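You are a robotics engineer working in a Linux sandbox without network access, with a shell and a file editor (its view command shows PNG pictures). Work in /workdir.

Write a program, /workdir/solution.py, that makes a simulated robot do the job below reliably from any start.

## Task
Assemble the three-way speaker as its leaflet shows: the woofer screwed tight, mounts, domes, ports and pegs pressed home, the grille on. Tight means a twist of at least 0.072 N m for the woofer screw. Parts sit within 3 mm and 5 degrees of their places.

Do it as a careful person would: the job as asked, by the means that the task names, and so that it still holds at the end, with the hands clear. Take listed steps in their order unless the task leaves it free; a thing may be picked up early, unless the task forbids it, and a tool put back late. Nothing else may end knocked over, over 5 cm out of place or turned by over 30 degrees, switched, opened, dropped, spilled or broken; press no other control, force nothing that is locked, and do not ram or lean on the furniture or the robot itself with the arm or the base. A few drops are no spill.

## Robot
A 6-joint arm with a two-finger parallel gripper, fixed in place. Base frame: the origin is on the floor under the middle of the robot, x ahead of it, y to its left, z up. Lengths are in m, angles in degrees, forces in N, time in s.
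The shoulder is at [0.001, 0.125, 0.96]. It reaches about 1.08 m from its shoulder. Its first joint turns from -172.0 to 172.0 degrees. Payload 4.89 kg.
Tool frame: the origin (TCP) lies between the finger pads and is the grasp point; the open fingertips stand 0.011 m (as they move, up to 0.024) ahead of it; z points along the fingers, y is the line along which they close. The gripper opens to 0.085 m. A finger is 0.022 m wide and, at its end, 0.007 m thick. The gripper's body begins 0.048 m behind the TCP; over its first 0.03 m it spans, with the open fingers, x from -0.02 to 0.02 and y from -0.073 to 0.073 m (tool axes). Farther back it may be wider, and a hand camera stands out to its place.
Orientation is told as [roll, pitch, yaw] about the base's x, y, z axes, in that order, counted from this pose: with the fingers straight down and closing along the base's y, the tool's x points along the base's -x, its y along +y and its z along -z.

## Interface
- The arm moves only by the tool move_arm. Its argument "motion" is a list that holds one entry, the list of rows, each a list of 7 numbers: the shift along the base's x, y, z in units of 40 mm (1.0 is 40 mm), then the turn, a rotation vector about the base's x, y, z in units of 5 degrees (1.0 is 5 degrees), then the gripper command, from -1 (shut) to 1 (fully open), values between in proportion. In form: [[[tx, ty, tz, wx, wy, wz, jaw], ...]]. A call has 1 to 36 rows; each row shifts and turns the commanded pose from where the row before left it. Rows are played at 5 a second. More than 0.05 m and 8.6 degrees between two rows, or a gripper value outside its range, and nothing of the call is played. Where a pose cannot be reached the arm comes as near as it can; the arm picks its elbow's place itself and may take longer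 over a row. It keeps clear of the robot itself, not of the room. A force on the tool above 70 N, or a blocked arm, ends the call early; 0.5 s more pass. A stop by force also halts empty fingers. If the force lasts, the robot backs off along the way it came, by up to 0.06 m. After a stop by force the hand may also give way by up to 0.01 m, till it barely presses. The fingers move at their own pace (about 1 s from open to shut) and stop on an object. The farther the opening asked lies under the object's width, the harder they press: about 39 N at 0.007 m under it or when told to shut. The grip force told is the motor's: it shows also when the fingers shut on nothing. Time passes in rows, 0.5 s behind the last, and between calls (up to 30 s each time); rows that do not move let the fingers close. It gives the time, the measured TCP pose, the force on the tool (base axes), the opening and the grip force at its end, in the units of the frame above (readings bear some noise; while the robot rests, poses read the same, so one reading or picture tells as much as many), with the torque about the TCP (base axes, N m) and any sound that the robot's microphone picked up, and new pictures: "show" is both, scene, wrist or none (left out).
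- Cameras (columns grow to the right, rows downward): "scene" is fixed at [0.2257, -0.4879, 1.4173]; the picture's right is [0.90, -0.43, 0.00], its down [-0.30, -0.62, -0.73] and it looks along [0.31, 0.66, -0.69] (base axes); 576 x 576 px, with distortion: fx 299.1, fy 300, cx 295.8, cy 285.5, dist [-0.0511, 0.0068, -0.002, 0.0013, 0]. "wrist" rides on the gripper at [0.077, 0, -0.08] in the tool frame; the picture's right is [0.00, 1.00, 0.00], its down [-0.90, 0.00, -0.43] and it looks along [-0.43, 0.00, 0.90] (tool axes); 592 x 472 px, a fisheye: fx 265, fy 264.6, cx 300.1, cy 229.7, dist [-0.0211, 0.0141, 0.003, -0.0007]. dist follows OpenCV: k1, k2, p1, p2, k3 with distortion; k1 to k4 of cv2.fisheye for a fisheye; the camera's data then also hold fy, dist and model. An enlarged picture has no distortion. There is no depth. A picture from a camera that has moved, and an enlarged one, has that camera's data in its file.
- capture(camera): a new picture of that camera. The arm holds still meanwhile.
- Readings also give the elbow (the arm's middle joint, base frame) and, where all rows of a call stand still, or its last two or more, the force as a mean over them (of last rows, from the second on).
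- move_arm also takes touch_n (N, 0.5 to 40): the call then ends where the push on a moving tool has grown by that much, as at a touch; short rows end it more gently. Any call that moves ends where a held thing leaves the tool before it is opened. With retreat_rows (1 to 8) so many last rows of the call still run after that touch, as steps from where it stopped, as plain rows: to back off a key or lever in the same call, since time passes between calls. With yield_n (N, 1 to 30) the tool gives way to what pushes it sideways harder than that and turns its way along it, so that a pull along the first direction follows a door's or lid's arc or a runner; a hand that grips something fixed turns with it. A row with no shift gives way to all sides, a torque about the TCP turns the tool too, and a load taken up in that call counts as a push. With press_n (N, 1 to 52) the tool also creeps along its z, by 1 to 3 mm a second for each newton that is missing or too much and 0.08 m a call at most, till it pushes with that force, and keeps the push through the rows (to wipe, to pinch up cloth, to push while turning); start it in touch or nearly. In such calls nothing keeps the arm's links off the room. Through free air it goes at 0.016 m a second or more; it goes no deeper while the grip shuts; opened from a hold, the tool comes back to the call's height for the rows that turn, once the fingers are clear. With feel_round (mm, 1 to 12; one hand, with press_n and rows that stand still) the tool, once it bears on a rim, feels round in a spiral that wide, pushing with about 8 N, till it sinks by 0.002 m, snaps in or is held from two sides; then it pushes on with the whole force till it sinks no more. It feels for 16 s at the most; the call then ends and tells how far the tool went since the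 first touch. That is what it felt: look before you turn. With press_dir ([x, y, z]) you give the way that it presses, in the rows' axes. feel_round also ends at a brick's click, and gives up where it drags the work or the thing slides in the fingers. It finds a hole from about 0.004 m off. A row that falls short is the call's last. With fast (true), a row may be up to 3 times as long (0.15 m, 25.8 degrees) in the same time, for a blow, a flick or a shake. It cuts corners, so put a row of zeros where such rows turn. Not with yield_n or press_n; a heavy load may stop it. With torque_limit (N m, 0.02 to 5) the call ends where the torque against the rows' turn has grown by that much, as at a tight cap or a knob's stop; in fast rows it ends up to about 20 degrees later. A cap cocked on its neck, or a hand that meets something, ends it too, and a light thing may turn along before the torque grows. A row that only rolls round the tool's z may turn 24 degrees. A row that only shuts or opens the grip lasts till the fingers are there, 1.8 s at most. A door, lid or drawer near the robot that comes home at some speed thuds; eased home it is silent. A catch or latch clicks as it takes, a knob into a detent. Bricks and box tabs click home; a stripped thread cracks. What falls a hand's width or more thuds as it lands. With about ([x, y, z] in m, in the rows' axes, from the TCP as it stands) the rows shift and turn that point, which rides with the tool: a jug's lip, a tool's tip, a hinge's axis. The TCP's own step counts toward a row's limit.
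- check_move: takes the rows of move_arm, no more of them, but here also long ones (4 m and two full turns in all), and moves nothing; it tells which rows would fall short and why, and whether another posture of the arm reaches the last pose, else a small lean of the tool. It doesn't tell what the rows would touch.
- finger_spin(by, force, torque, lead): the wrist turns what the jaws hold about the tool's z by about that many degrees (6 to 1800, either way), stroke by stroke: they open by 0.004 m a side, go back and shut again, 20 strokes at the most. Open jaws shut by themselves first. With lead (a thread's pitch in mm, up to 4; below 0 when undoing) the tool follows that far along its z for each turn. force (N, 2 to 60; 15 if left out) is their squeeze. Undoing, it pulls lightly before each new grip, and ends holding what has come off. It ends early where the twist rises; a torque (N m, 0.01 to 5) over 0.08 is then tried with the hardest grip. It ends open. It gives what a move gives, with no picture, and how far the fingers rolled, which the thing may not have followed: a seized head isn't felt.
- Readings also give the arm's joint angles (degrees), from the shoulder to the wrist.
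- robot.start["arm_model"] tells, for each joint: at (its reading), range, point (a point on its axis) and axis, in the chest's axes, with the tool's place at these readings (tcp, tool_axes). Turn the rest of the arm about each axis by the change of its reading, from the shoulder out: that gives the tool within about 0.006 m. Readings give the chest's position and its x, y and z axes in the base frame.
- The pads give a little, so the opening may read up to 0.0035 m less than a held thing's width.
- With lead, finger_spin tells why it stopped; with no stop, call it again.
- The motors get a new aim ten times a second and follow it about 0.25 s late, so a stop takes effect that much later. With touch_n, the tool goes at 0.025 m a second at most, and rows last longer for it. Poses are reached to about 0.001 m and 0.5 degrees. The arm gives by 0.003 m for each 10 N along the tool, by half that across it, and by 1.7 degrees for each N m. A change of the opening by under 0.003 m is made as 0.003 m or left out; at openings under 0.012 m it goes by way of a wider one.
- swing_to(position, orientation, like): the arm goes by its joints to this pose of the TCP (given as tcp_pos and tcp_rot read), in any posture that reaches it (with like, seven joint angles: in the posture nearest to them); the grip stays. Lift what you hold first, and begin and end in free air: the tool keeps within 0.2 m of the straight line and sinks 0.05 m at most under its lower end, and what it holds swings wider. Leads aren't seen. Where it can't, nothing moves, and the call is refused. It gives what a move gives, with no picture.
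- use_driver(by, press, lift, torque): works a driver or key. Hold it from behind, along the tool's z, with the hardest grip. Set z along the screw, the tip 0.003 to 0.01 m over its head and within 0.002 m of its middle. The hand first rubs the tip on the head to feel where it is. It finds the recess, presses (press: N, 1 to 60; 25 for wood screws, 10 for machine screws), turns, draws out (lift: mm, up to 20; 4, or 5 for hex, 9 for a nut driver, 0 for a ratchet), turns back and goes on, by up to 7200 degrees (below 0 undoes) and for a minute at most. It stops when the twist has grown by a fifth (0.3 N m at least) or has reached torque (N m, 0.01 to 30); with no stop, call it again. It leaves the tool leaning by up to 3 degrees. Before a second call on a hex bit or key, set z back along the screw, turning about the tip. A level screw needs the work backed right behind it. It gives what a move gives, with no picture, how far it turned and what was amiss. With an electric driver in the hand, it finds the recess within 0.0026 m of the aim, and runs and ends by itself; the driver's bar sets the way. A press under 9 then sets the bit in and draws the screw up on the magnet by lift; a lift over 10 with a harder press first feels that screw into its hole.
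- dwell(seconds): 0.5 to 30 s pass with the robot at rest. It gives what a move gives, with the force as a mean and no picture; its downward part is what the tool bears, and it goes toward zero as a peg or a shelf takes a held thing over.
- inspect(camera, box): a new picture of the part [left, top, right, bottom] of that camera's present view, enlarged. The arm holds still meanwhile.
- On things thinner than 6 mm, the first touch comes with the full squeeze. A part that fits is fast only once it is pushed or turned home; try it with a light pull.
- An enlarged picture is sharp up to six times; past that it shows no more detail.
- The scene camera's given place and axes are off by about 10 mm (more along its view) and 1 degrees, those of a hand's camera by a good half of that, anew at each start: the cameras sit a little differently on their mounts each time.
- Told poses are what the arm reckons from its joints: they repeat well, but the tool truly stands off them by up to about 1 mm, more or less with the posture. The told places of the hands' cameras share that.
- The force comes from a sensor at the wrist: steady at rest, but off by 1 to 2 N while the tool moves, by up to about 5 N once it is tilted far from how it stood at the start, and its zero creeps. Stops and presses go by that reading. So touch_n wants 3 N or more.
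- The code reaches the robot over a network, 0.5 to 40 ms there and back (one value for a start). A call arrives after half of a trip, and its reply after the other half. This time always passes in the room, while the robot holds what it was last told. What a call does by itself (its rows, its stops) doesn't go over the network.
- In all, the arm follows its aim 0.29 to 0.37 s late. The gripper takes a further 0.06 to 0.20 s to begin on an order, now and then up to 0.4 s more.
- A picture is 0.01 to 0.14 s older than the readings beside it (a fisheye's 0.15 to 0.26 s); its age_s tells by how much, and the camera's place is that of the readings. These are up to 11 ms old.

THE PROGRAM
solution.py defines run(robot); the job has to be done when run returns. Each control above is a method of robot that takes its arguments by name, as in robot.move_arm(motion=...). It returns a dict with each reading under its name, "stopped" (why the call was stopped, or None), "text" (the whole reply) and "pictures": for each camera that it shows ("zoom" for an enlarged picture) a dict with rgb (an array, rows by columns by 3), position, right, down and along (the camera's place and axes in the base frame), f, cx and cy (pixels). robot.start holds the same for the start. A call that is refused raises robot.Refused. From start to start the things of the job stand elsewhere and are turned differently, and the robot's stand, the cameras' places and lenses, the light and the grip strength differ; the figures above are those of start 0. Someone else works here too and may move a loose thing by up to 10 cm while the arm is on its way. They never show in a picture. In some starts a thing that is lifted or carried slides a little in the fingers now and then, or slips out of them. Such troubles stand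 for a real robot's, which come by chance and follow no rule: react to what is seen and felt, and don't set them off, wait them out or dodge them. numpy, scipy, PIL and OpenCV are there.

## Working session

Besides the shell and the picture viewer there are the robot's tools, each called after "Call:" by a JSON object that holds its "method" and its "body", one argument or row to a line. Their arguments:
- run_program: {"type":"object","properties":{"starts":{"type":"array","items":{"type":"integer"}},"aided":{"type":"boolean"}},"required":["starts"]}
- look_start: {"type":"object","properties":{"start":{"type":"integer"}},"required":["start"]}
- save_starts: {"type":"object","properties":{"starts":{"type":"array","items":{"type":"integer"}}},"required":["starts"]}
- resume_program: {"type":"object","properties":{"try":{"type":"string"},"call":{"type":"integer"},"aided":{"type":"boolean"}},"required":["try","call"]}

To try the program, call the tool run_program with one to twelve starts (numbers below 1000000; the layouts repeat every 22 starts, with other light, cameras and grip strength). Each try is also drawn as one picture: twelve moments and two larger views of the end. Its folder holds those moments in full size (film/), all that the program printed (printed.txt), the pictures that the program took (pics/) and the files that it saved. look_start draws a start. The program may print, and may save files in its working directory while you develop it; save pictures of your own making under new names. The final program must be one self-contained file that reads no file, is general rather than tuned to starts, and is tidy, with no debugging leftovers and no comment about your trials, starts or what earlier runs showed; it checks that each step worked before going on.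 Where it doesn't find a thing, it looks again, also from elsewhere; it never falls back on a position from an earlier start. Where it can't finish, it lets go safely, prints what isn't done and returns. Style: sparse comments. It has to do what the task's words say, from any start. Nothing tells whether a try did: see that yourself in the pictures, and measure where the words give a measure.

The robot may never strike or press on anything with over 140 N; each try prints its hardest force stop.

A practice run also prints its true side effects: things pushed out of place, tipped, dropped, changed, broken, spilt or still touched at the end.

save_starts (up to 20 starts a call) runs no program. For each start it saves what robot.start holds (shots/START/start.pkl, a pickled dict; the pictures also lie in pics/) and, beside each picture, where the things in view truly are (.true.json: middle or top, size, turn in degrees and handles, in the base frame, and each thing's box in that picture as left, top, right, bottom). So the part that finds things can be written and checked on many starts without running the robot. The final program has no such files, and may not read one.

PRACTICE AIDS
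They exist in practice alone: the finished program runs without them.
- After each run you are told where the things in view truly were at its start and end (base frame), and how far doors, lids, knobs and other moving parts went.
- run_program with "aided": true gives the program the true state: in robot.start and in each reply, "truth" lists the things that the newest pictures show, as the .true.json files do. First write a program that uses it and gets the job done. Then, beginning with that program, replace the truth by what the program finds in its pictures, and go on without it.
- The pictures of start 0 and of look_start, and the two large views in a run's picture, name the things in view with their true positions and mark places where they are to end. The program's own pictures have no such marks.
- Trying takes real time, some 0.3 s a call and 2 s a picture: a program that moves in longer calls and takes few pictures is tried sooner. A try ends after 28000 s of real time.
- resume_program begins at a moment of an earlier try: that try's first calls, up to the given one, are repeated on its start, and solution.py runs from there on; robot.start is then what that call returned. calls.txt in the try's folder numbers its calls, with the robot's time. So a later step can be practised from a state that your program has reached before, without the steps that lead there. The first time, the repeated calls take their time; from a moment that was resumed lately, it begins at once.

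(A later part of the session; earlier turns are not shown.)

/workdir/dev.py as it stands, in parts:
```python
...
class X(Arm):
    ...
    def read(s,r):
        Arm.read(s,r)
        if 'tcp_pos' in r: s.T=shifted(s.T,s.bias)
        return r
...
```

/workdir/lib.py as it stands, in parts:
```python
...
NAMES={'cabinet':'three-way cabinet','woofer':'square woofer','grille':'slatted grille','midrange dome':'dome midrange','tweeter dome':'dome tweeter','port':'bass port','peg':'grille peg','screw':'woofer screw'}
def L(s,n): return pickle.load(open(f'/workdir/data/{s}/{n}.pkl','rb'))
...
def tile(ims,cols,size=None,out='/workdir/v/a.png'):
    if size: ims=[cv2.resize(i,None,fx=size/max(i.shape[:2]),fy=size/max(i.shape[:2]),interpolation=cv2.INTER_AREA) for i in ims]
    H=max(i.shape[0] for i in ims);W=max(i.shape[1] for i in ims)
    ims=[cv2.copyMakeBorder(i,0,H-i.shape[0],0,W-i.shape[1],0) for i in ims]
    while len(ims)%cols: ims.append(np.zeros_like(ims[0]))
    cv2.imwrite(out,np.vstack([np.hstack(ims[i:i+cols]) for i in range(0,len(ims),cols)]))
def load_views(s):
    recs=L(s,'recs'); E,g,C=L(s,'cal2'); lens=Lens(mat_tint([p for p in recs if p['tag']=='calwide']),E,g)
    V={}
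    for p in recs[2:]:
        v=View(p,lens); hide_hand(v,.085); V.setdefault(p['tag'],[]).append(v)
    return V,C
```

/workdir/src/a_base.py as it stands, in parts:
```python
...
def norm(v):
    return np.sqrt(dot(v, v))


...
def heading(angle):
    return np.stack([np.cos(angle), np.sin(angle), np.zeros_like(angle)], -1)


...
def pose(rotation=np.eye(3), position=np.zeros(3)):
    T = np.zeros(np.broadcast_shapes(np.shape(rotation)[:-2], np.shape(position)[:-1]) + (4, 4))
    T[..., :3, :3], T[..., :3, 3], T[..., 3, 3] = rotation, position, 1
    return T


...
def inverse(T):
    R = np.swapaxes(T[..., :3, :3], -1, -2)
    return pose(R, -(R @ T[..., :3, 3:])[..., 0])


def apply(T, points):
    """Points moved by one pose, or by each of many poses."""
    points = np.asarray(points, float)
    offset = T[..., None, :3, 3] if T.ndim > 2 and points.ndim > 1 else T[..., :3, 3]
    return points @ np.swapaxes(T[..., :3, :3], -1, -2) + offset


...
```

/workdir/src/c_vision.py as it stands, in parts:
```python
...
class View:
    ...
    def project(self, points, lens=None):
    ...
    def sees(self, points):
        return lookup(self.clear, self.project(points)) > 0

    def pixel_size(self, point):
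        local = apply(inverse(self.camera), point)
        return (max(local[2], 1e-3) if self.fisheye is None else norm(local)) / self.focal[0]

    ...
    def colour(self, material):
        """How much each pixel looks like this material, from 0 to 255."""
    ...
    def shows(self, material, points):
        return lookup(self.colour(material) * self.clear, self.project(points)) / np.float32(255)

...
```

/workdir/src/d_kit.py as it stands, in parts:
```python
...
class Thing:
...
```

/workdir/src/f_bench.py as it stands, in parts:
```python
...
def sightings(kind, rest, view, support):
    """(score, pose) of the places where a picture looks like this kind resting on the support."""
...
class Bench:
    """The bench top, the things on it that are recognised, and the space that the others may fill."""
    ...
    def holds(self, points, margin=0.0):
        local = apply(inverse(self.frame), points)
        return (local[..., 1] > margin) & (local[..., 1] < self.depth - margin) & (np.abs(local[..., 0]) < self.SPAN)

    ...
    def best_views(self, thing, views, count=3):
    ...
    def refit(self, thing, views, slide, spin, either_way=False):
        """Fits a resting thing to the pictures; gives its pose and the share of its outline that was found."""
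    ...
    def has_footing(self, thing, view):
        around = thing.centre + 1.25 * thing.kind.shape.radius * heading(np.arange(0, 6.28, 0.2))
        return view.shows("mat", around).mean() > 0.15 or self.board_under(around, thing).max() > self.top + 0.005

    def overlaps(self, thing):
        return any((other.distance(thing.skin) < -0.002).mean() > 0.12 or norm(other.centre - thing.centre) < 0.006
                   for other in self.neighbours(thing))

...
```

```bash
cd /workdir; cat src/e_arm.py src/f_bench.py
```

```text
# ---------------------------------------------------------------- the robot's own shape

CAMERA_MOUNT = pose(axes(vec(-0.4305, 0, 0.9026), vec(0, 1, 0)), vec(0.077, 0, -0.08))
PAD_WIDTH, PAD_THICKNESS = 0.022, 0.0075


def fingertip(opening):
    """How far the fingertips stand ahead of the TCP."""
    return np.interp(opening, [0, 0.012, 0.02, 0.04, 0.06, 0.085], [0.0241, 0.0244, 0.0242, 0.0225, 0.0189, 0.0111])


@cache
def hand_balls(opening):
    """Centres and radii, in the tool's frame, of balls that fill the fingers and the hand."""
    half, tip = opening * 500, fingertip(opening) * 1000
    pad = [(x, y, 0, 0) for x in (-11, -5.5, 0, 5.5, 11) for y in (0, 7.5)]
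    pad += [(x, y, -z, 0) for x in (-11, 11) for y in (0, 7.5) for z in (5, 10, 16, 24)]
    pad += [(x, 3.75, -z, 3.75) for x in (-7.2, 0, 7.2) for z in (3.75, 9, 15, 22, 30)]
    joint = [(x, y, -z, 7.5) for x in (-7, 7) for y, z in ((9, 25), (14, 33), (19, 40), (25, 48))]
    finger = np.array(pad + joint) + (0, half, tip, 0)
    links = [np.linspace((x, half + 7, tip - 46, 9), (x, 13, -78, 9), 3) for x in (-12, 12)]
    links.append(np.linspace((0, half + 24, tip - 54, 14), (0, max(54, 44 + half / 2.2), -82, 14), 3))
    side = np.vstack([finger, *links])
    palm = [(0, y, z, 23) for y in (-22, 0, 22) for z in (-68, -88)]
    body = [(0, 0, -z, 42) for z in (118, 145, 172, 200)] + [(79, 0, -96, 23), (52, 0, -106, 12), (-35, 0, -97, 25)]
    balls = np.vstack([side, side * (1, -1, 1, 1), palm, body]) / 1000
    return balls[:, :3], balls[:, 3]


def hide_hand(view, opening):
    tool = view.told @ inverse(CAMERA_MOUNT)
    points, radii = hand_balls(round(opening, 4))
    cube = np.array(list(product((-1, 1), repeat=3)))
    boxes = apply(tool, points)[:, None] + (0.85 * radii[:, None, None] + 0.0015) * cube @ tool[:3, :3].T
    in_pad = radii < 0.004
    for side in (1, -1):
        view.cover(view.clear, boxes[(radii == 0) & (points[:, 1] * side > 0)].reshape(-1, 3), 0)
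        view.cover(view.clear, boxes[~in_pad & (radii < 0.015) & (points[:, 1] * side > 0)
                                     & (points[:, 2] > -0.1)].reshape(-1, 3), 0)
    view.cover(view.clear, apply(tool, cube * (0.022, 0.075, 0.03) + (0, 0, -0.076)), 0)


class Kinematics:
    LIMITS = np.array([[-168, 168], [-93, 110], [14, 158], [-62, 268], [15, 165], [-171, 171]]) * DEGREE
    BALL_RADII = np.repeat([0.052, 0.05, 0.05, 0.052, 0.06], [2, 3, 3, 6, 1])

    def __init__(self, start):
        model = start["arm_model"]
        points, spindles = np.array(model["point"]), np.array(model["axis"])
        across = unit(spindles[1])
        self.base = points[0] + np.array(start["chest position"])
        self.upper = norm(np.cross(points[3] - points[1], across))
        self.fore = norm(np.cross(points[4] - points[3], across))
        self.offset = (points[5] - points[0]) @ across
        self.link = abs((points[6] - points[5]) @ spindles[5])
        self.hand = abs((np.array(model["tcp"]) - points[5]) @ spindles[6])

    def solve(self, T):
        """Joint angles for tool poses, and which of the poses can be reached."""
        x, z = T[..., :3, 0], T[..., :3, 2]
        wrist = T[..., :3, 3] - self.hand * z - self.base
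        radius = np.maximum(norm(wrist[..., :2]), self.offset)
        q1 = wrap(azimuth(wrist) - np.arcsin(self.offset / radius))
        out, across = heading(q1), heading(q1 + math.pi / 2)
        link = unit(np.cross(z, across))
        a, h = dot(wrist - self.link * link, out), (wrist - self.link * link)[..., 2]
        bend = np.clip((a * a + h * h - self.upper ** 2 - self.fore ** 2) / (2 * self.upper * self.fore), -1, 1)
        q3 = np.arccos(bend)
        q2 = np.arctan2(a, h) - np.arctan2(self.fore * np.sin(q3), self.upper + self.fore * bend)
        q4 = q2 + q3 + np.arctan2(link[..., 2], dot(link, out))
        q6 = np.arctan2(dot(np.cross(x, link), z), -dot(link, x))
        joints = np.stack([q1, q2, q3, q4, angle_between(z, across), q6], -1)
        within = (joints > self.LIMITS[:, 0]) & (joints < self.LIMITS[:, 1])
        return joints, within.all(-1) & (radius > 0.3)

    def chain(self, joints):
        q1, q2, q3, q4, q5, q6 = np.moveaxis(joints[..., None], -2, 0)
        out, across = heading(q1[..., 0]), heading(q1[..., 0] + math.pi / 2)
        upper, fore, link = (out * np.sin(a) + UP * np.cos(a) for a in (q2, q2 + q3, q2 + q3 - q4 + math.pi / 2))
        z = np.cross(across, link) * np.sin(q5) + across * np.cos(q5)
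        elbow = self.base + self.upper * upper
        first = elbow + self.fore * fore
        second = first + self.offset * across
        third = second + self.link * link
        x = -link * np.cos(q6) - np.cross(z, link) * np.sin(q6)
        return pose(axes(z, x), third + self.hand * z), (elbow, first, second, third), (across, link, z)

    def forward(self, joints):
        return self.chain(joints)[0]

    def balls(self, joints):
        """Centres of balls that fill the wrist and the forearm."""
        _, (elbow, first, second, third), (across, link, z) = self.chain(joints)
        centres = [third - 0.015 * z, third + 0.03 * z, second - 0.015 * link, second + 0.02 * link,
                   second + 0.055 * link, first - 0.015 * across, first + 0.03 * across, first + 0.08 * across]
        return np.stack(centres + [first + (elbow - first) * k / 7 for k in range(1, 8)], -2)


# ---------------------------------------------------------------- what is on the bench

def grid(xs, ys, zs):
    return np.stack(np.meshgrid(xs, ys, zs, indexing="ij"), -1)


@cache
def templates(kind, rest):
    """The cell size, the height of the outline, and (yaw, kernel) of a kind seen from above."""
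    shape, T = kind.shape, kind.rests[rest]
    lying = abs(T[2, 2]) < 0.7
    cell, margin = np.clip(shape.radius / 12, 0.001, 0.004), max(0.003, 0.1 * min(shape.width, 0.1))
    span = np.arange(-int((shape.radius + margin) / cell), int((shape.radius + margin) / cell) + 1) * cell
    skin, middle = apply(T, shape.skin), apply(T, shape.middle)
    spread = norm(skin[:, :2] - middle[:2])
    height = middle[2] if lying else skin[spread > 0.85 * spread.max(), 2].max()
    period, steps = (2 * math.pi, 20) if lying else (2 * math.pi / max(shape.symmetry, 1), 1)
    if shape.symmetry:
        steps = int(period * shape.radius / 0.018) + 1
    levels = np.linspace(0, 2 * middle[2], 13) if isinstance(shape, Lathe) else [height - 0.001]
    points, kernels = grid(span, span, levels), []
    for yaw in np.arange(steps) * period / steps:
        distance = shape.distance(apply(inverse(spun(yaw) @ shifted(T, -level(middle))), points)).min(-1)
        inside, around = distance <= 0.0002, (distance > cell / 2) & (distance < margin + cell / 2)
        kernels.append((yaw, (inside / inside.sum() - around / around.sum()).astype(np.float32)))
    return cell, height, kernels


def sightings(kind, rest, view, support):
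    """(score, pose) of the places where a picture looks like this kind resting on the support."""
    cell, height, kernels = templates(kind, rest)
    below = view.eye[2] - support(view.eye[None])[0]
    middle = view.eye + view.camera[:3, 2] * below / max(-view.camera[2, 2], 0.4)
    extent = min(400 * view.pixel_size(middle), 0.8)
    span = np.linspace(-extent, extent, 40)
    coarse = grid(middle[0] + span, middle[1] + span, middle[2:]).reshape(-1, 3)
    coarse = coarse[view.sees(coarse)]
    if not len(coarse):
        return []
    low, high = coarse.min(0) - kind.shape.radius, coarse.max(0) + kind.shape.radius
    spots = grid(np.arange(low[0], high[0], cell), np.arange(low[1], high[1], cell), [0.0])[:, :, 0]
    spots[..., 2] = support(spots)
    image = view.shows(kind.colour, spots + UP * height)
    if image.sum() < 0.3 * (kernels[0][1] > 0).sum():
        return []
    scores = np.array([cv2.filter2D(image, -1, kernel, borderType=cv2.BORDER_CONSTANT) for _, kernel in kernels])
    best, which = scores.max(0), scores.argmax(0)
    peaks = np.argwhere((best > 0.3) & (best >= ndimage.maximum_filter(best, len(kernels[0][1]) // 3 | 1)))
    T = shifted(kind.rests[rest], -level(apply(kind.rests[rest], kind.shape.middle)))
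    return [(best[i, j], spun(kernels[which[i, j]][0], spots[i, j]) @ T) for i, j in peaks]


def find_cabinet(views):
    """The cabinet's pose, at whatever height the bench is."""
    found = []
    for view, height in product(views, np.arange(0.6, 0.9, 0.03)):
        seen = sightings(CABINET, 0, view, lambda spots: np.full(spots.shape[:-1], height))
        found += [(score, T, view) for score, T in seen]
    fits = []
    for score, T, view in sorted(found, key=lambda entry: -entry[0])[:8]:
        for half_turn in (0, math.pi):
            fits.append(fit(CABINET.shape, T @ spun(half_turn), [view], on_plane(0.01, 0.05, 0.02)))
    T, quality = max(fits, key=lambda entry: entry[1], default=(None, 0))
    return T if quality > 0.45 else None


class Bench:
    """The bench top, the things on it that are recognised, and the space that the others may fill."""
    CELL, SPAN, TALLEST = 0.006, 0.78, 0.33

    def __init__(self, cabinet, base, views):
        self.cabinet, self.things, self.base = cabinet, [cabinet], base
        span = np.arange(-0.9, 0.9, 0.01)
        spots = grid(cabinet.T[0, 3] + span, cabinet.T[1, 3] + span, [self.top])[:, :, 0]
        votes = sum(view.shows("mat", spots) for view in views)
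        labels, _ = ndimage.label(ndimage.binary_opening(votes > 1.5, np.ones((3, 3))))
        mat = spots[labels == np.bincount(labels[labels > 0]).argmax()]
        corners = cv2.boxPoints(cv2.minAreaRect(mat[:, :2].astype(np.float32)))
        along = max(corners[1] - corners[0], corners[2] - corners[1], key=norm)
        back = unit(vec(-along[1], along[0], 0))
        back *= np.sign(back @ (cabinet.centre - base))
        front, rear = np.percentile((mat - cabinet.T[:3, 3]) @ back, [0.1, 99.9])
        self.frame = pose(axes(UP, np.cross(back, UP)), cabinet.T[:3, 3] + back * front)
        self.depth = rear - front
        self.origin = vec(-self.SPAN, -0.06, 0)
        self.voxels = grid(*(np.arange(low, high, self.CELL) for low, high in
                             zip(self.origin, (self.SPAN, self.depth + 0.03, self.TALLEST + 0.06))))
        self.field = None

    @property
    def top(self):
        return self.cabinet.T[2, 3]

    def holds(self, points, margin=0.0):
        local = apply(inverse(self.frame), points)
        return (local[..., 1] > margin) & (local[..., 1] < self.depth - margin) & (np.abs(local[..., 0]) < self.SPAN)

    def spots(self, pitch, margin=0.0):
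        """A grid over the bench top."""
        local = grid(np.arange(-self.SPAN, self.SPAN, pitch), np.arange(margin, self.depth - margin, pitch), [0.0])
        return apply(self.frame, local.reshape(-1, 3))

    def loose(self, kind):
        return [thing for thing in self.things if thing.kind is kind and thing.seat is None]

    def board_under(self, points, skip=None):
        """The height of the bench, or of the board, under these points."""
        heights = np.full(points.shape[:-1], self.top)
        for thing in self.things:
            if isinstance(thing.kind.shape, Board) and thing is not skip:
                x, y, _ = np.moveaxis(np.abs(apply(inverse(thing.T), points)), -1, 0)
                over = (x < thing.kind.shape.half[0]) & (y < thing.kind.shape.half[1])
                heights[over] = np.maximum(heights[over], thing.T[2, 3] + thing.kind.shape.height)
        return heights

    def carve(self, views):
        """Keeps as clutter the space through which no picture shows the mat or a recognised thing."""
        points = apply(self.frame, self.voxels.reshape(-1, 3))
        left = np.flatnonzero(self.voxels[..., 2].ravel() < self.TALLEST)
        balance = np.zeros(len(points), np.int8)
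        for view in views:
            known = np.zeros(view.clear.shape, np.float32)
            for thing in sorted(self.things, key=lambda thing: thing.centre[2]):
                if view.sees(thing.skin).any():
                    view.cover(known, thing.skin, float(thing.skin[:, 2].max()))
            mat = cv2.erode((view.colour("mat") > 127).astype(np.uint8), np.ones((2, 2), np.uint8))
            layers = np.dstack([view.clear, mat, cv2.dilate(known, np.ones((5, 5), np.uint8))]).astype(np.float32)
            here = points[left]
            clear, mat, known = lookup(layers, np.round(view.project(here))).T
            landing = view.eye + (here - view.eye) * ((view.eye[2] - self.top) / (view.eye[2] - here[:, 2:] + 1e-9))
            seen = (clear > 0) & (here[:, 2] < view.eye[2])
            told = seen & (apply(inverse(self.frame), landing)[:, 1] > 0.015)
            balance[left] += np.where(known > 0, -1 * (here[:, 2] > known), 1).astype(np.int8) * told
            left = left[~(seen & (mat > 0) & self.holds(landing, -0.02))]
        filled = np.zeros(len(points), bool)
        filled[left] = balance[left] >= 2
        labels, _ = ndimage.label(filled.reshape(self.voxels.shape[:3]))
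        self.filled = (labels > 0) & (np.bincount(labels.ravel()) >= 8)[labels]
        self.filled |= self.voxels[..., 1] > self.depth
        self.measure_clutter()

    def measure_clutter(self):
        self.field = ((ndimage.distance_transform_edt(~self.filled) - 0.5) * self.CELL).astype(np.float32)

    def clearance(self, points, radii, skip=(), cap=0.02):
        """For each row of balls, the least gap to the clutter and the things; the bench top is left out."""
        index = (apply(inverse(self.frame), points).reshape(-1, 3) - self.origin) / self.CELL
        gaps = ndimage.map_coordinates(self.field, index.T, order=1, mode="nearest")
        radii = np.broadcast_to(radii, points.shape[:-1]).ravel()
        gaps = np.minimum(gaps + np.maximum(-index[:, 1], 0) * self.CELL - radii, cap)
        flat = points.reshape(-1, 3)
        low = np.flatnonzero(flat[:, 2] - radii < self.top + 0.14)
        spots, reach = flat[low].astype(np.float32), (radii[low] + cap).astype(np.float32)
        for thing in self.things:
            if thing not in skip:
                offsets = spots - thing.centre.astype(np.float32)
                near = low[np.einsum("ij,ij->i", offsets, offsets) < (reach + thing.kind.shape.radius) ** 2]
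                gaps[near] = np.minimum(gaps[near], thing.distance(flat[near]) - radii[near])
        return gaps.reshape(points.shape[:-1]).min(-1)

    def best_views(self, thing, views, count=3):
        others = [other for other in self.things if other is not thing]
        probes = thing.skin[::max(len(thing.kind.shape.skin) // 24, 1)]
        ranked = []
        for view in views:
            shown = view.sees(probes)
            for other in others if shown.any() else ():
                shown &= other.unhidden(probes + UP * 0.002, view.eye)
            if shown.mean() > 0.4:
                ranked.append((view.pixel_size(thing.centre) / shown.mean() ** 2, len(ranked), view))
        return [view for cost, _, view in sorted(ranked)[:count] if cost < 3 * min(ranked)[0]]

    def neighbours(self, thing, margin=0.0):
        return [other for other in self.things if other is not thing
                and norm(other.centre - thing.centre) < other.kind.shape.radius + thing.kind.shape.radius + margin]

    def perched(self, thing):
        return thing.lying and self.board_under(thing.skin, thing).max() > self.top + 0.005

    def refit(self, thing, views, slide, spin, either_way=False):
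        """Fits a resting thing to the pictures; gives its pose and the share of its outline that was found."""
        shape, starts = thing.kind.shape, [thing.T]
        twists = on_plane(slide, spin if thing.lying or shape.symmetry else 1e-6, 0.0005)
        if views and self.perched(thing):
            ray, across = unit(views[0].eye - thing.centre), unit(np.cross(UP, thing.T[:3, 2]))
            twists = np.vstack([twists, freedoms([ray * 0.002], [across * 0.12])])
            lowest = self.board_under(thing.skin, thing).min() + 0.3 * shape.width
            starts = [shifted(thing.T, ray * rise) for rise in (0, 0.005, -0.005, 0.01, -0.01)
                      if thing.centre[2] + rise * ray[2] > lowest or not rise]
        if either_way and thing.lying:
            starts += [swivelled(T, turn(UP * math.pi), apply(T, shape.middle)) for T in starts]
        fits = [fit(shape, start, views, twists, self.neighbours(thing, 0.06)) for start in starts]
        return max(fits, key=lambda entry: entry[1])

    def likeness(self, thing, views):
        """How much of the thing has its own colour in these pictures."""
        inner = thing.centre + 0.75 * (thing.skin - thing.centre)
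        return float(np.median([view.shows(thing.kind.colour, inner).sum() / max(view.sees(inner).sum(), 1)
                                for view in views]))

    def has_footing(self, thing, view):
        around = thing.centre + 1.25 * thing.kind.shape.radius * heading(np.arange(0, 6.28, 0.2))
        return view.shows("mat", around).mean() > 0.15 or self.board_under(around, thing).max() > self.top + 0.005

    def overlaps(self, thing):
        return any((other.distance(thing.skin) < -0.002).mean() > 0.12 or norm(other.centre - thing.centre) < 0.006
                   for other in self.neighbours(thing))

    def missing(self, kind):
        return kind.count - sum(thing.kind is kind for thing in self.things)

    def matches(self, kind, rest, views):
        """(score, thing) for the likeliest places of a kind in the pictures."""
        small = kind.shape.width < 0.03
        seen = [(*entry, view) for view in views if (view.fisheye is None) == small
                for entry in sightings(kind, rest, view, self.board_under)]
        tried = []
        for score, T, view in sorted(seen, key=lambda entry: -entry[0]):
            thing = Thing(kind, T)
            if (any(norm(thing.centre - centre) < 0.7 * kind.shape.radius for centre in tried)
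                    or not self.holds(thing.centre, -0.025) or not self.has_footing(thing, view)
                    or self.overlaps(thing)):
                continue
            thing.views = [view] + [other for other in self.best_views(thing, views) if other is not view][:2]
            slide, spin = 0.0008 + 0.03 * kind.shape.radius, min(0.1, 0.005 / kind.shape.radius)
            thing.T, quality = self.refit(thing, thing.views, slide, spin, either_way=True)
            likeness, remote = self.likeness(thing, thing.views), max(norm(thing.centre - self.cabinet.centre) - 0.5, 0)
            thing.note=tuple(round(float(x),2) for x in (score,quality,likeness))
            if quality > (0.25 if kind is SCREW else 0.4) and likeness > 0.3:
                yield score + quality + 0.5 * likeness - 2 * remote, thing
            tried.append(thing.centre)
            if len(tried) > 2 * self.missing(kind) + 4:
                return

    def detect(self, kinds, views, rest=0):
        """Adds the best matches of these kinds to the things, as far as any are missing."""
        found = [entry for kind in kinds if self.missing(kind) and rest < len(kind.rests)
                 for entry in self.matches(kind, rest, views)]
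        self.rejected=getattr(self,'rejected',[])
        for _, thing in sorted(found, key=lambda entry: -entry[0]):
            if self.missing(thing.kind) and not self.overlaps(thing):
                self.things.append(thing)
            elif not self.overlaps(thing): self.rejected.append(thing)
```

```bash
cd /workdir; cat t16.py; echo ------; cat t17.py; echo -----; cat t20.py; echo ----; cat collect.py; echo -----; cat old/x_min.py; ls old
```

```text
from lib import *
for s in map(int,sys.argv[1:]):
    V,C=load_views(s); th=L(s,'truth'); t0=time.time()
    wides=V['calwide']+V['survey']; zooms=V['cal']+V['tile']
    b=Bench(Thing(CABINET,C),vec(.06,0,.96),wides)
    b.detect([GRILLE,*BLOCKS],wides); t1=time.time()
    b.detect(PARTS,zooms+wides); t2=time.time()
    b.carve(wides+zooms); t3=time.time()
    bad=[]; low=[]
    for t in b.things[1:]:
        c=[vec(*x['centre']) for x in th if x['name']==NAMES.get(t.kind.name,t.kind.name)]
        e=min([norm((x-t.centre)) for x in c],default=.999)*1000
        if (e>4.4 and "block" not in t.kind.name) or t.note[1]<(.3 if t.kind is SCREW else .55) or t.note[0]<.55 or t.note[2]<.45: bad.append((t.kind.name,round(float(e),1),t.note))
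    print(s,'depth',round(b.depth,2),'missing',[k.name for k in PARTS+BLOCKS if b.missing(k)],bad,'rej',[(t.kind.name,t.note) for t in b.rejected if sum(t.note[:2])>.9 and "block" not in t.kind.name],np.round([t1-t0,t2-t1,t3-t2],1),flush=True)
    pickle.dump(([(t.kind.name,t.T) for t in b.things],b.frame,b.depth,np.packbits(b.filled),b.filled.shape),open(f'data/{s}/bench.pkl','wb'))
------
from lib import *
s=int(sys.argv[1]); V,C=load_views(s); th=L(s,'truth'); things,frame,depth,bits,shape=L(s,'bench'); K={k.name:k for k in PARTS+BLOCKS+[CABINET]}
b=Bench(Thing(CABINET,C),vec(.06,0,.96),V['calwide']+V['survey']); b.things=[Thing(K[n],T) for n,T in things]
ims=[]
for t in b.things:
    if t.kind.name not in sys.argv[2].split(','): continue
    c=[vec(*x['centre']) for x in th if x['name']==NAMES.get(t.kind.name,t.kind.name)]
    print(t.kind.name,(min([t.centre-x for x in c],key=norm)*1000).round(1))
    for v in b.best_views(t,sum(V.values(),[])):
        u=v.project(t.centre); r=t.kind.shape.radius*1.5/v.pixel_size(t.centre); sc=130/r
        im=cv2.warpAffine(v.rgb[...,::-1],np.array([[sc,0,130-u[0]*sc],[0,sc,130-u[1]*sc]]),(260,260),flags=cv2.INTER_CUBIC)
        P,_=t.kind.shape.outline(apply(inverse(t.T),v.eye))
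        for q in (v.project(apply(t.T,P))-u)*sc+130: cv2.circle(im,(int(q[0]*8),int(q[1]*8)),6,(255,0,255),-1,cv2.LINE_AA,3)
        ims.append(im)
tile(ims,6)
print(C[:3,3])
-----
from lib import *
K={k.name:k for k in PARTS+BLOCKS+[CABINET]}
ims=[]
def crop(v,c,rad,label):
    u=v.project(c); sc=100/(rad/v.pixel_size(c))
    im=cv2.warpAffine(v.rgb[...,::-1],np.array([[sc,0,100-u[0]*sc],[0,sc,100-u[1]*sc]]),(200,200),flags=cv2.INTER_CUBIC)
    cv2.putText(im,label,(2,14),0,.45,(0,0,255),1); ims.append(im)
for s in map(int,sys.argv[1:]):
    V,C=load_views(s); th=L(s,'truth'); things=[Thing(K[n],T) for n,T in L(s,'bench')[0]]; views=sum(V.values(),[])
    b=Bench(Thing(CABINET,C),vec(.06,0,.96),V['calwide']+V['survey']); b.things=things
    for t in things:
        if 'block' in t.kind.name: continue
        if min([norm(t.centre-x['centre']) for x in th if x['name']==NAMES.get(t.kind.name,t.kind.name)])>.008:
            for v in b.best_views(t,views,1): crop(v,t.centre,.05,f'{s} false {t.kind.name}')
    for k in PARTS:
        for x in th:
            if x['name']==NAMES.get(k.name,k.name) and k is not SCREW and min([norm(t.centre-x['centre']) for t in things if t.kind is k],default=1)>.008:
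                c=vec(*x['centre']); 
                for v in b.best_views(Thing(SCREW,pose(np.eye(3),c)),views,2): crop(v,c,.06,f'{s} missed {k.name}')
tile(ims,8)
----
import sys
sys.path.insert(0,'/workdir')
from dev import *
from scipy.cluster.vq import kmeans2
def matmask(rgb):
    rgb=cv2.GaussianBlur(rgb.astype('f4'),(0,0),.8)+8; a=np.log(rgb[...,1]/rgb[...,0]); b=np.log(rgb[...,1]/rgb[...,2])
    m=(a+b>.24)&(a>.09)&(b>.04)&(rgb[...,1]>40)
    if m.mean()<.01: return m*0
    return (np.hypot(a-np.median(a[m]),b-np.median(b[m]))<.08).astype('u1')
def run(robot):
    t0=time.time()
    a=Arm(robot); base=a.kin.base*vec(1,1,0); wides=[]
    for k,p in robot.start['pictures'].items():
        p=dict(p); p.update(tag='start '+k,truth=robot.start['truth']); a.recs.append(p)
    c=[t for t in robot.start['truth'] if t['name']=='three-way cabinet'][0]; C=vec(*c['centre'][:2],.796); a0=azimuth(C-base)
    def to(T):
        A=a.aim
        if A[2,3]<1.03: a.line(shifted(A,UP*(1.03-A[2,3])),rest=0)
        a.joint(T,rest=1)
    def cam(eye,target,xaz):
        along=unit(target-eye); down=-heading(xaz); down=unit(down-along*(down@along))
        return pose(np.column_stack([np.cross(down,along),down,along]),eye)@inverse(MOUNT)
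    for dx,dy,xa,h in((-.06,0,-40,.34),(-.08,-.17,-100,.32),(-.1,0,180,.42),(-.22,0,180,.32),(-.08,.17,100,.32),(-.06,0,40,.34)):
        for back in np.arange(0,.3,.02):
            T=cam(C+heading(a0)*(dx-back)+heading(a0+math.pi/2)*dy+UP*h,C,a0+math.radians(xa))
            if a.kin.solve(T): break
        else: print('no cal',xa); continue
        to(T); a.zoom(C,.17,'cal'); wides.append(a.wide('calwide'))
    g=np.arange(-.9,.9,.01); P=np.stack(np.meshgrid(C[0]+g,C[1]+g,[.72],indexing='ij'),-1).reshape(-1,3)
    votes=sum(lookup(matmask(p['rgb']),View(p).project(P))*(apply(inverse(told_camera(p)),P)[:,2]>.05) for p in wides)
    M=(votes>=2).reshape(len(g),-1).astype('u1'); M=cv2.morphologyEx(M,cv2.MORPH_OPEN,np.ones((3,3)))
    hull=cv2.convexHull(cv2.findNonZero(M)); cv2.fillConvexPoly(M,hull,1); cv2.imwrite('bench.png',M*255)
    Q=P[(M.ravel()>0)&(np.linalg.norm(P-C,axis=1)<.6)&(np.linalg.norm((P-base)[:,:2],axis=1)<1.08)]
    cen,_=kmeans2(Q,int(len(Q)*1e-4/.05)+1,minit='++',seed=1,iter=30)
    r=np.linalg.norm((cen-base)[:,:2],axis=1); az=np.array([wrap(azimuth(x-base)-a0) for x in cen]); far=r>.8
    order=sorted(range(len(cen)),key=lambda i:(0,az[i]) if far[i] else (1,-az[i]))
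    for i in order:
        h=heading(a0+az[i])
        for back in np.arange(0 if far[i] else .06,.4,.02):
            T=cam(cen[i]-h*back+UP*(.43 if far[i] else .41),cen[i],a0+az[i]+math.radians(35 if far[i] else 180))
            if a.kin.solve(T): break
        else: print('no tile',cen[i]); continue
        to(T); a.wide('survey'); a.zoom(cen[i],.18,'tile')
    a.grip(0); print('tiles',len(cen),'grip',a.last['grasp_force'],'real',round(time.time()-t0))
    pickle.dump({k:v for k,v in robot.start.items() if k!='pictures'},open('start.pkl','wb')); a.save()
-----
from a_base import *
exec(open('/workdir/old/b_arm.py').read())
import pickle,time
np.set_printoptions(precision=4,suppress=True,linewidth=200)
MOUNT=pose(np.array([[0,1,0],[-0.9026,0,-0.4305],[-0.4305,0,0.9026]]).T,(0.077,0,-0.0795))
class Arm:
    def __init__(s,robot):
        s.lens=robot.start['pictures'] if 'scene' in robot.start['pictures'] else pickle.load(open('/workdir/shots/1/start.pkl','rb'))['pictures']
        s.robot=robot; s.kin=Kinematics(robot.start); s.read(robot.start); s.aim=s.T.copy(); s.jaw=1.0; s.recs=[]
    def read(s,r):
        if 'tcp_pos' in r:
            s.T=pose(Rotation.from_euler('xyz',r['tcp_rot'],degrees=True).as_matrix()@FINGERS_DOWN,r['tcp_pos']); s.last=r
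        return r
    def rows(s,poses):
        out=[];A=s.aim
        for B in poses:
            out.append([*((B[:3,3]-A[:3,3])/0.04),*(np.degrees(rotvec_of(B[:3,:3]@A[:3,:3].T))/5),s.jaw]);A=B
        return [[float(x) for x in r] for r in out]
    def line(s,B,step=0.045,rest=1,**kw):
        d,a=gap(s.aim,B); n=max(1,int(math.ceil(max(d/step,a/math.radians(8)))))
        return s.play([between(s.aim,B,(i+1)/n) for i in range(n)]+[B]*rest,**kw)
    def play(s,poses,**kw):
        for i in range(0,len(poses),36):
            r=s.read(s.robot.move_arm(motion=[s.rows(poses[i:i+36])],**kw)); s.aim=poses[i:i+36][-1]
            if r['stopped']:
                s.aim=s.T.copy(); break
        return r
    def joint(s,B,rest=2):
        qa,qb=s.kin.solve(s.aim)[0],s.kin.solve(B)[0]
        n=1
        while True:
            P=[s.kin.forward(qa+(qb-qa)*(i+1)/n) for i in range(n)]
            g=np.array([gap(a,b) for a,b in zip([s.aim]+P,P)])
            if g[:,0].max()<0.048 and g[:,1].max()<math.radians(8.4): break
            n+=1
        return s.play(P+[B]*rest)
    def go(s,B,z=1.03,rest=2):
        A=s.aim
        def up(T):
            for zz in np.arange(max(z,T[2,3]),T[2,3]-1e-6,-0.01):
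                U=shifted(T,UP*(zz-T[2,3]))
                if s.kin.solve(U): return U
            return T
        if gap(A,up(A))[0]>1e-4: s.line(up(A),rest=0)
        s.joint(up(B),rest=rest if gap(B,up(B))[0]<1e-4 else 0)
        if gap(B,up(B))[0]>1e-4: s.line(B,rest=rest)
    def grip(s,w,**kw):
        s.jaw=max(-1,min(1,w/0.085*2-1)); return s.play([s.aim],**kw)
    def keep(s,r,tag):
        p=dict(list(r['pictures'].values())[0]); p.update(tag=tag,T=s.T.copy(),aim=s.aim.copy(),truth=r.get('truth'),width=s.last['grip_width'],joints=s.last['joint angles'])
        s.recs.append(p); return p
    def wide(s,tag=''):
        return s.keep(s.robot.capture(camera='wrist'),tag)
    def zoom(s,point,radius,tag=''):
        C=s.T@MOUNT; w=s.lens['wrist']
        c=apply(inverse(C),point); rr=radius/c[2]; x,y=c[0]/c[2],c[1]/c[2]
        pts=np.array([[x-rr,y],[x+rr,y],[x,y-rr],[x,y+rr]])
        uv=cv2.fisheye.distortPoints(pts[None],np.array([[w['f'],0,w['cx']],[0,w['fy'],w['cy']],[0,0,1]]),np.array(w['dist']))[0]
        box=[max(0,uv[:,0].min()),max(0,uv[:,1].min()),min(591,uv[:,0].max()),min(471,uv[:,1].max())]
        return s.keep(s.robot.inspect(camera='wrist',box=[int(round(b)) for b in box]),tag)
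    def scene(s,point,radius,tag=''):
        w=s.lens['scene']; c=np.array([w['right'],w['down'],w['along']])@(np.array(point)-w['position'])
        uv=cv2.projectPoints(c[None],np.zeros(3),np.zeros(3),np.array([[w['f'],0,w['cx']],[0,w['fy'],w['cy']],[0,0,1]]),np.array(w['dist']))[0].ravel()
        rr=max(20,radius/c[2]*w['f'])
        return s.keep(s.robot.inspect(camera='scene',box=[int(np.clip(v,0,575)) for v in(uv[0]-rr,uv[1]-rr,uv[0]+rr,uv[1]+rr)]),tag)
    def save(s):
        pickle.dump(s.recs,open('recs.pkl','wb'))
def view_pose(point,dist,az,tilt,roll=0):
    "camera looks at point from dist; az = horizontal direction of the look; tilt from straight down"
    along=heading(az)*math.sin(tilt)-UP*math.cos(tilt); right=heading(az+math.pi/2)
    C=pose(np.column_stack([right,np.cross(along,right),along])@turn(UP*roll),np.array(point)-dist*along)
    M=MOUNT.copy(); M[:3,:3]=Rotation.from_matrix(M[:3,:3]).as_matrix()
    return C@inverse(M)
a_base.py
b_arm.py
c_vision.py
d_parts.py
x_min.py
```

View /workdir/start0/pics/000_scene.png

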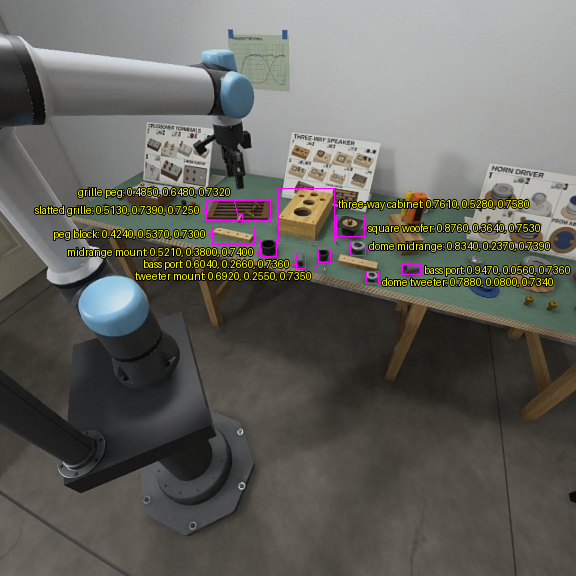

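```bash
cd /workdir; cat > t21.py <<'E'
from lib import *
ims=[]
for s,name in [(5,'port'),(10,'port'),(7,'tweeter mount'),(3,'midrange dome'),(11,'tweeter dome')]:
    V,C=load_views(s); th=L(s,'truth'); K={k.name:k for k in PARTS}
    wides=V['calwide']+V['survey']; zooms=V['cal']+V['tile']
    b=Bench(Thing(CABINET,C),vec(.06,0,.96),wides)
    xs=[vec(*x['centre']) for x in th if x['name']==NAMES.get(name,name)]
    c=min(xs,key=lambda c:apply(inverse(b.frame),c)[1])
    print(s,name,apply(inverse(b.frame),c))
    res=[]
    for v in wides+zooms:
        if v.sees(c[None])[0]:
            ss=[sc for sc,T in sightings(K[name],0,v,b.board_under) if norm(apply(T,K[name].shape.middle)-c)<.015]
            res.append((round(float(max(ss,default=0)),2),'w' if v.fisheye is not None else 'z',round(v.pixel_size(c)*1000,2)))
    print(res)
    for v in b.best_views(Thing(SCREW,pose(np.eye(3),c)),wides,2):
        u=v.project(c); sc=100/(.06/v.pixel_size(c)); M=np.array([[sc,0,100-u[0]*sc],[0,sc,100-u[1]*sc]])
        ims.append(cv2.warpAffine(v.rgb[...,::-1],M,(200,200),flags=cv2.INTER_CUBIC))
        ims.append(cv2.cvtColor(cv2.warpAffine(v.colour(K[name].colour),M,(200,200)),cv2.COLOR_GRAY2BGR))
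tile(ims,4)
E
python3 t21.py
```

```text
5 port [0.2678 0.0116 0.0155]
[(0.45, 'w', np.float64(2.05)), (0.46, 'w', np.float64(2.26)), (0.45, 'w', np.float64(1.97)), (0.0, 'w', np.float64(2.49)), (0.42, 'w', np.float64(2.29)), (0.49, 'w', np.float64(1.9)), (0.6, 'w', np.float64(1.55)), (0.66, 'z', np.float64(0.63))]
10 port [0.0591 0.0143 0.0155]
[(0.49, 'w', np.float64(1.62)), (0.53, 'w', np.float64(1.9)), (0.6, 'w', np.float64(1.49)), (0.44, 'w', np.float64(1.88)), (0.44, 'w', np.float64(2.01)), (0.5, 'w', np.float64(2.32)), (0.47, 'w', np.float64(1.81)), (0.59, 'w', np.float64(1.52)), (0.57, 'w', np.float64(1.54)), (0.64, 'z', np.float64(0.6)), (0.6, 'z', np.float64(0.6))]
7 tweeter mount [-0.005   0.006   0.0156]
[(0.48, 'w', np.float64(1.61)), (0.42, 'w', np.float64(1.9)), (0.51, 'w', np.float64(1.45)), (0.44, 'w', np.float64(1.76)), (0.52, 'w', np.float64(2.29)), (0.39, 'w', np.float64(2.07)), (0.39, 'w', np.float64(1.92)), (0.49, 'w', np.float64(1.54)), (0.41, 'w', np.float64(1.67)), (0.45, 'w', np.float64(1.6)), (0.51, 'z', np.float64(0.61)), (0.51, 'z', np.float64(0.59))]
3 midrange dome [0.1556 0.0176 0.0188]
[(0.4, 'w', np.float64(1.85)), (0.45, 'w', np.float64(1.56)), (0.47, 'w', np.float64(2.02)), (0.5, 'w', np.float64(1.65)), (0.42, 'w', np.float64(2.48)), (0.41, 'w', np.float64(2.28)), (0.44, 'w', np.float64(1.86)), (0.54, 'w', np.float64(1.76)), (0.49, 'w', np.float64(1.53)), (0.61, 'w', np.float64(1.42)), (0.69, 'z', np.float64(0.56)), (0.59, 'z', np.float64(0.58))]
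11 tweeter dome [0.1706 0.0171 0.0153]
[(0.51, 'w', np.float64(1.78)), (0.53, 'w', np.float64(1.55)), (0.53, 'w', np.float64(2.02)), (0.58, 'w', np.float64(1.6)), (0.0, 'w', np.float64(2.06)), (0.47, 'w', np.float64(2.15)), (0.42, 'w', np.float64(2.2)), (0.59, 'w', np.float64(1.66)), (0.48, 'w', np.float64(1.79)), (0.61, 'w', np.float64(1.48)), (0.53, 'w', np.float64(1.68)), (0.65, 'z', np.float64(0.59))]
```

View /workdir/v/a.png

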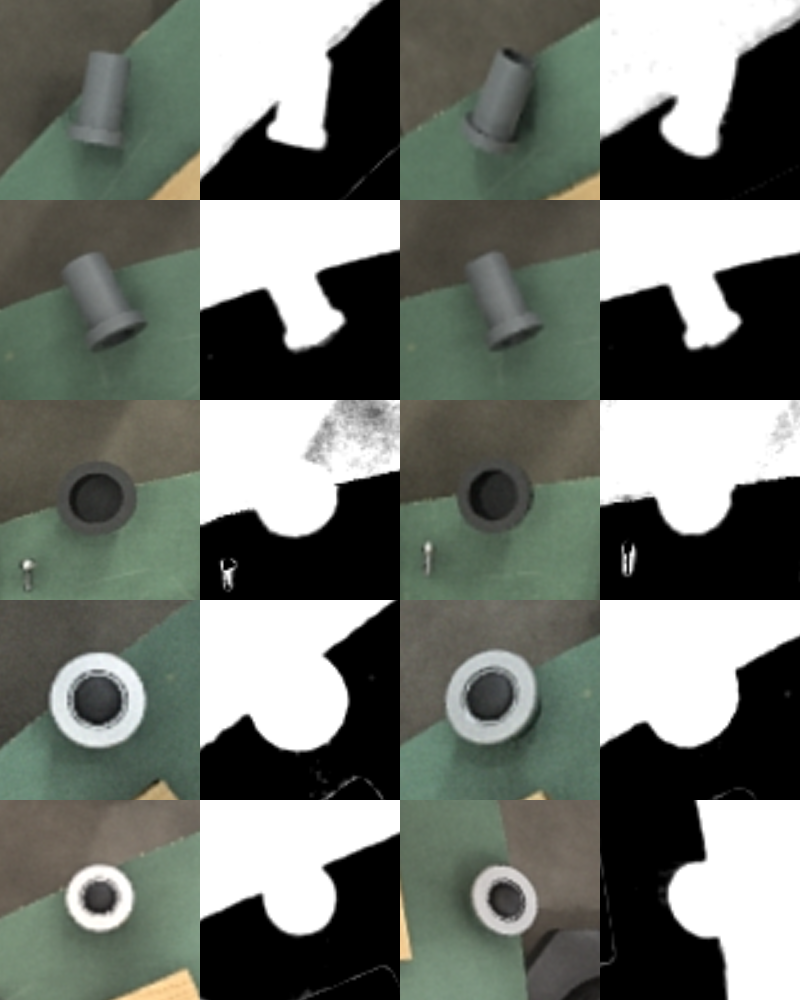

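```bash
cd /workdir; python3 - <<'E'
p='src/f_bench.py'; s=open(p).read()
s=s.replace('''def sightings(kind, rest, view, support):
    """(score, pose) of the places where a picture looks like this kind resting on the support."""''','''def landing(eye, points, height):
    """Where the lines of sight through these points meet a level plane."""
    return eye + (points - eye) * ((eye[2] - height) / np.maximum(eye[2] - points[..., 2:], 1e-6))


def sightings(kind, rest, view, support, overhang=None):
    """(score, pose) of the places where a picture looks like this kind resting on the support."""''')
s=s.replace('''    scores = np.array([cv2.filter2D(image, -1, kernel, borderType=cv2.BORDER_CONSTANT) for _, kernel in kernels])
''','''    floor = image * overhang(view, spots + UP * height) if overhang else 0 * image
    scores = np.array([cv2.filter2D(image - floor, -1, kernel, borderType=cv2.BORDER_CONSTANT)
                       + (0.55 * cv2.filter2D(floor, -1, np.maximum(kernel, 0)) if floor.any() else 0)
                       for _, kernel in kernels])
''')
s=s.replace('''    def spots(self, pitch, margin=0.0):''','''    def overhang(self, view, points):
        """Which of the points are seen against the floor."""
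        return apply(inverse(self.frame), landing(view.eye, points, self.top))[..., 1] < 0.003

    def spots(self, pitch, margin=0.0):''')
s=s.replace('''            landing = view.eye + (here - view.eye) * ((view.eye[2] - self.top) / (view.eye[2] - here[:, 2:] + 1e-9))
''','''            behind = landing(view.eye, here, self.top)
''').replace("apply(inverse(self.frame), landing)[:, 1] > 0.015","apply(inverse(self.frame), behind)[:, 1] > 0.015").replace("self.holds(landing, -0.02)","self.holds(behind, -0.02)")
open(p,'w').write(s)
E
cat > t22.py <<'E'
from lib import *
for s in map(int,sys.argv[1:]):
    V,C=load_views(s); th=L(s,'truth'); t0=time.time()
    wides=V['calwide']+V['survey']; zooms=V['cal']+V['tile']; views=zooms+wides
    b=Bench(Thing(CABINET,C),vec(.06,0,.96),wides)
    rows=[]
    for kind in [GRILLE,*BLOCKS]+PARTS[:-1]:
        small=kind.shape.width<.03
        seen=[(*e,v) for v in views if (v.fisheye is None)==small for e in sightings(kind,0,v,b.board_under,b.overhang)]
        tried=[]; truths=[vec(*x['centre']) for x in th if x['name']==NAMES.get(kind.name,kind.name)]
        got=[]
        for score,T,view in sorted(seen,key=lambda e:-e[0]):
            thing=Thing(kind,T)
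            if any(norm(thing.centre-c)<.7*kind.shape.radius for c in tried) or not b.holds(thing.centre,-.01) or not b.has_footing(thing,view) or b.overlaps(thing): continue
            vs=[view]+[o for o in b.best_views(thing,views) if o is not view][:2]
            slide,spin=.0008+.03*kind.shape.radius,min(.1,.005/kind.shape.radius)
            thing.T,q=b.refit(thing,vs,slide,spin,either_way=True)
            ring=thing.centre+1.15*kind.shape.radius*heading(np.arange(0,6.28,.2))
            f=dict(s=s,kind=kind.name,rank=len(tried),score=float(score),q=float(q),c=thing.centre,T=thing.T,
              like=[float(v.shows(kind.colour,thing.skin).sum()/max(v.sees(thing.skin).sum(),1)) for v in vs],
              notmat=[1-float(v.shows('mat',thing.skin).sum()/max(v.sees(thing.skin).sum(),1)) for v in vs],
              ring=[float(v.shows('mat',ring).sum()/max(v.sees(ring).sum(),1)) for v in vs],
              remote=float(norm(thing.centre-b.cabinet.centre)),err=float(min([norm(thing.centre-c) for c in truths],default=1)))
            rows.append(f); tried.append(thing.centre); got.append((score+q,thing))
            if len(tried)>(3 if isinstance(kind.shape,Board) else 2*kind.count+10): break
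        if isinstance(kind.shape,Board) and got: b.things.append(max(got,key=lambda e:e[0])[1])
    pickle.dump(rows,open(f'data/{s}/cands.pkl','wb')); print(s,round(time.time()-t0),flush=True)
E
export OMP_NUM_THREADS=1 OPENBLAS_NUM_THREADS=1; (python3 t22.py 0 1 2 3 4 5 6 7 8 9 10 > o1 2>&1 &  python3 t22.py 11 12 13 14 15 16 17 18 19 20 21 > o2 2>&1; wait); cat o1 o2
```

```text
Still running in the background as job /tmp/bash_jobs.1000/2414ab598c55 (pid 3948).
```

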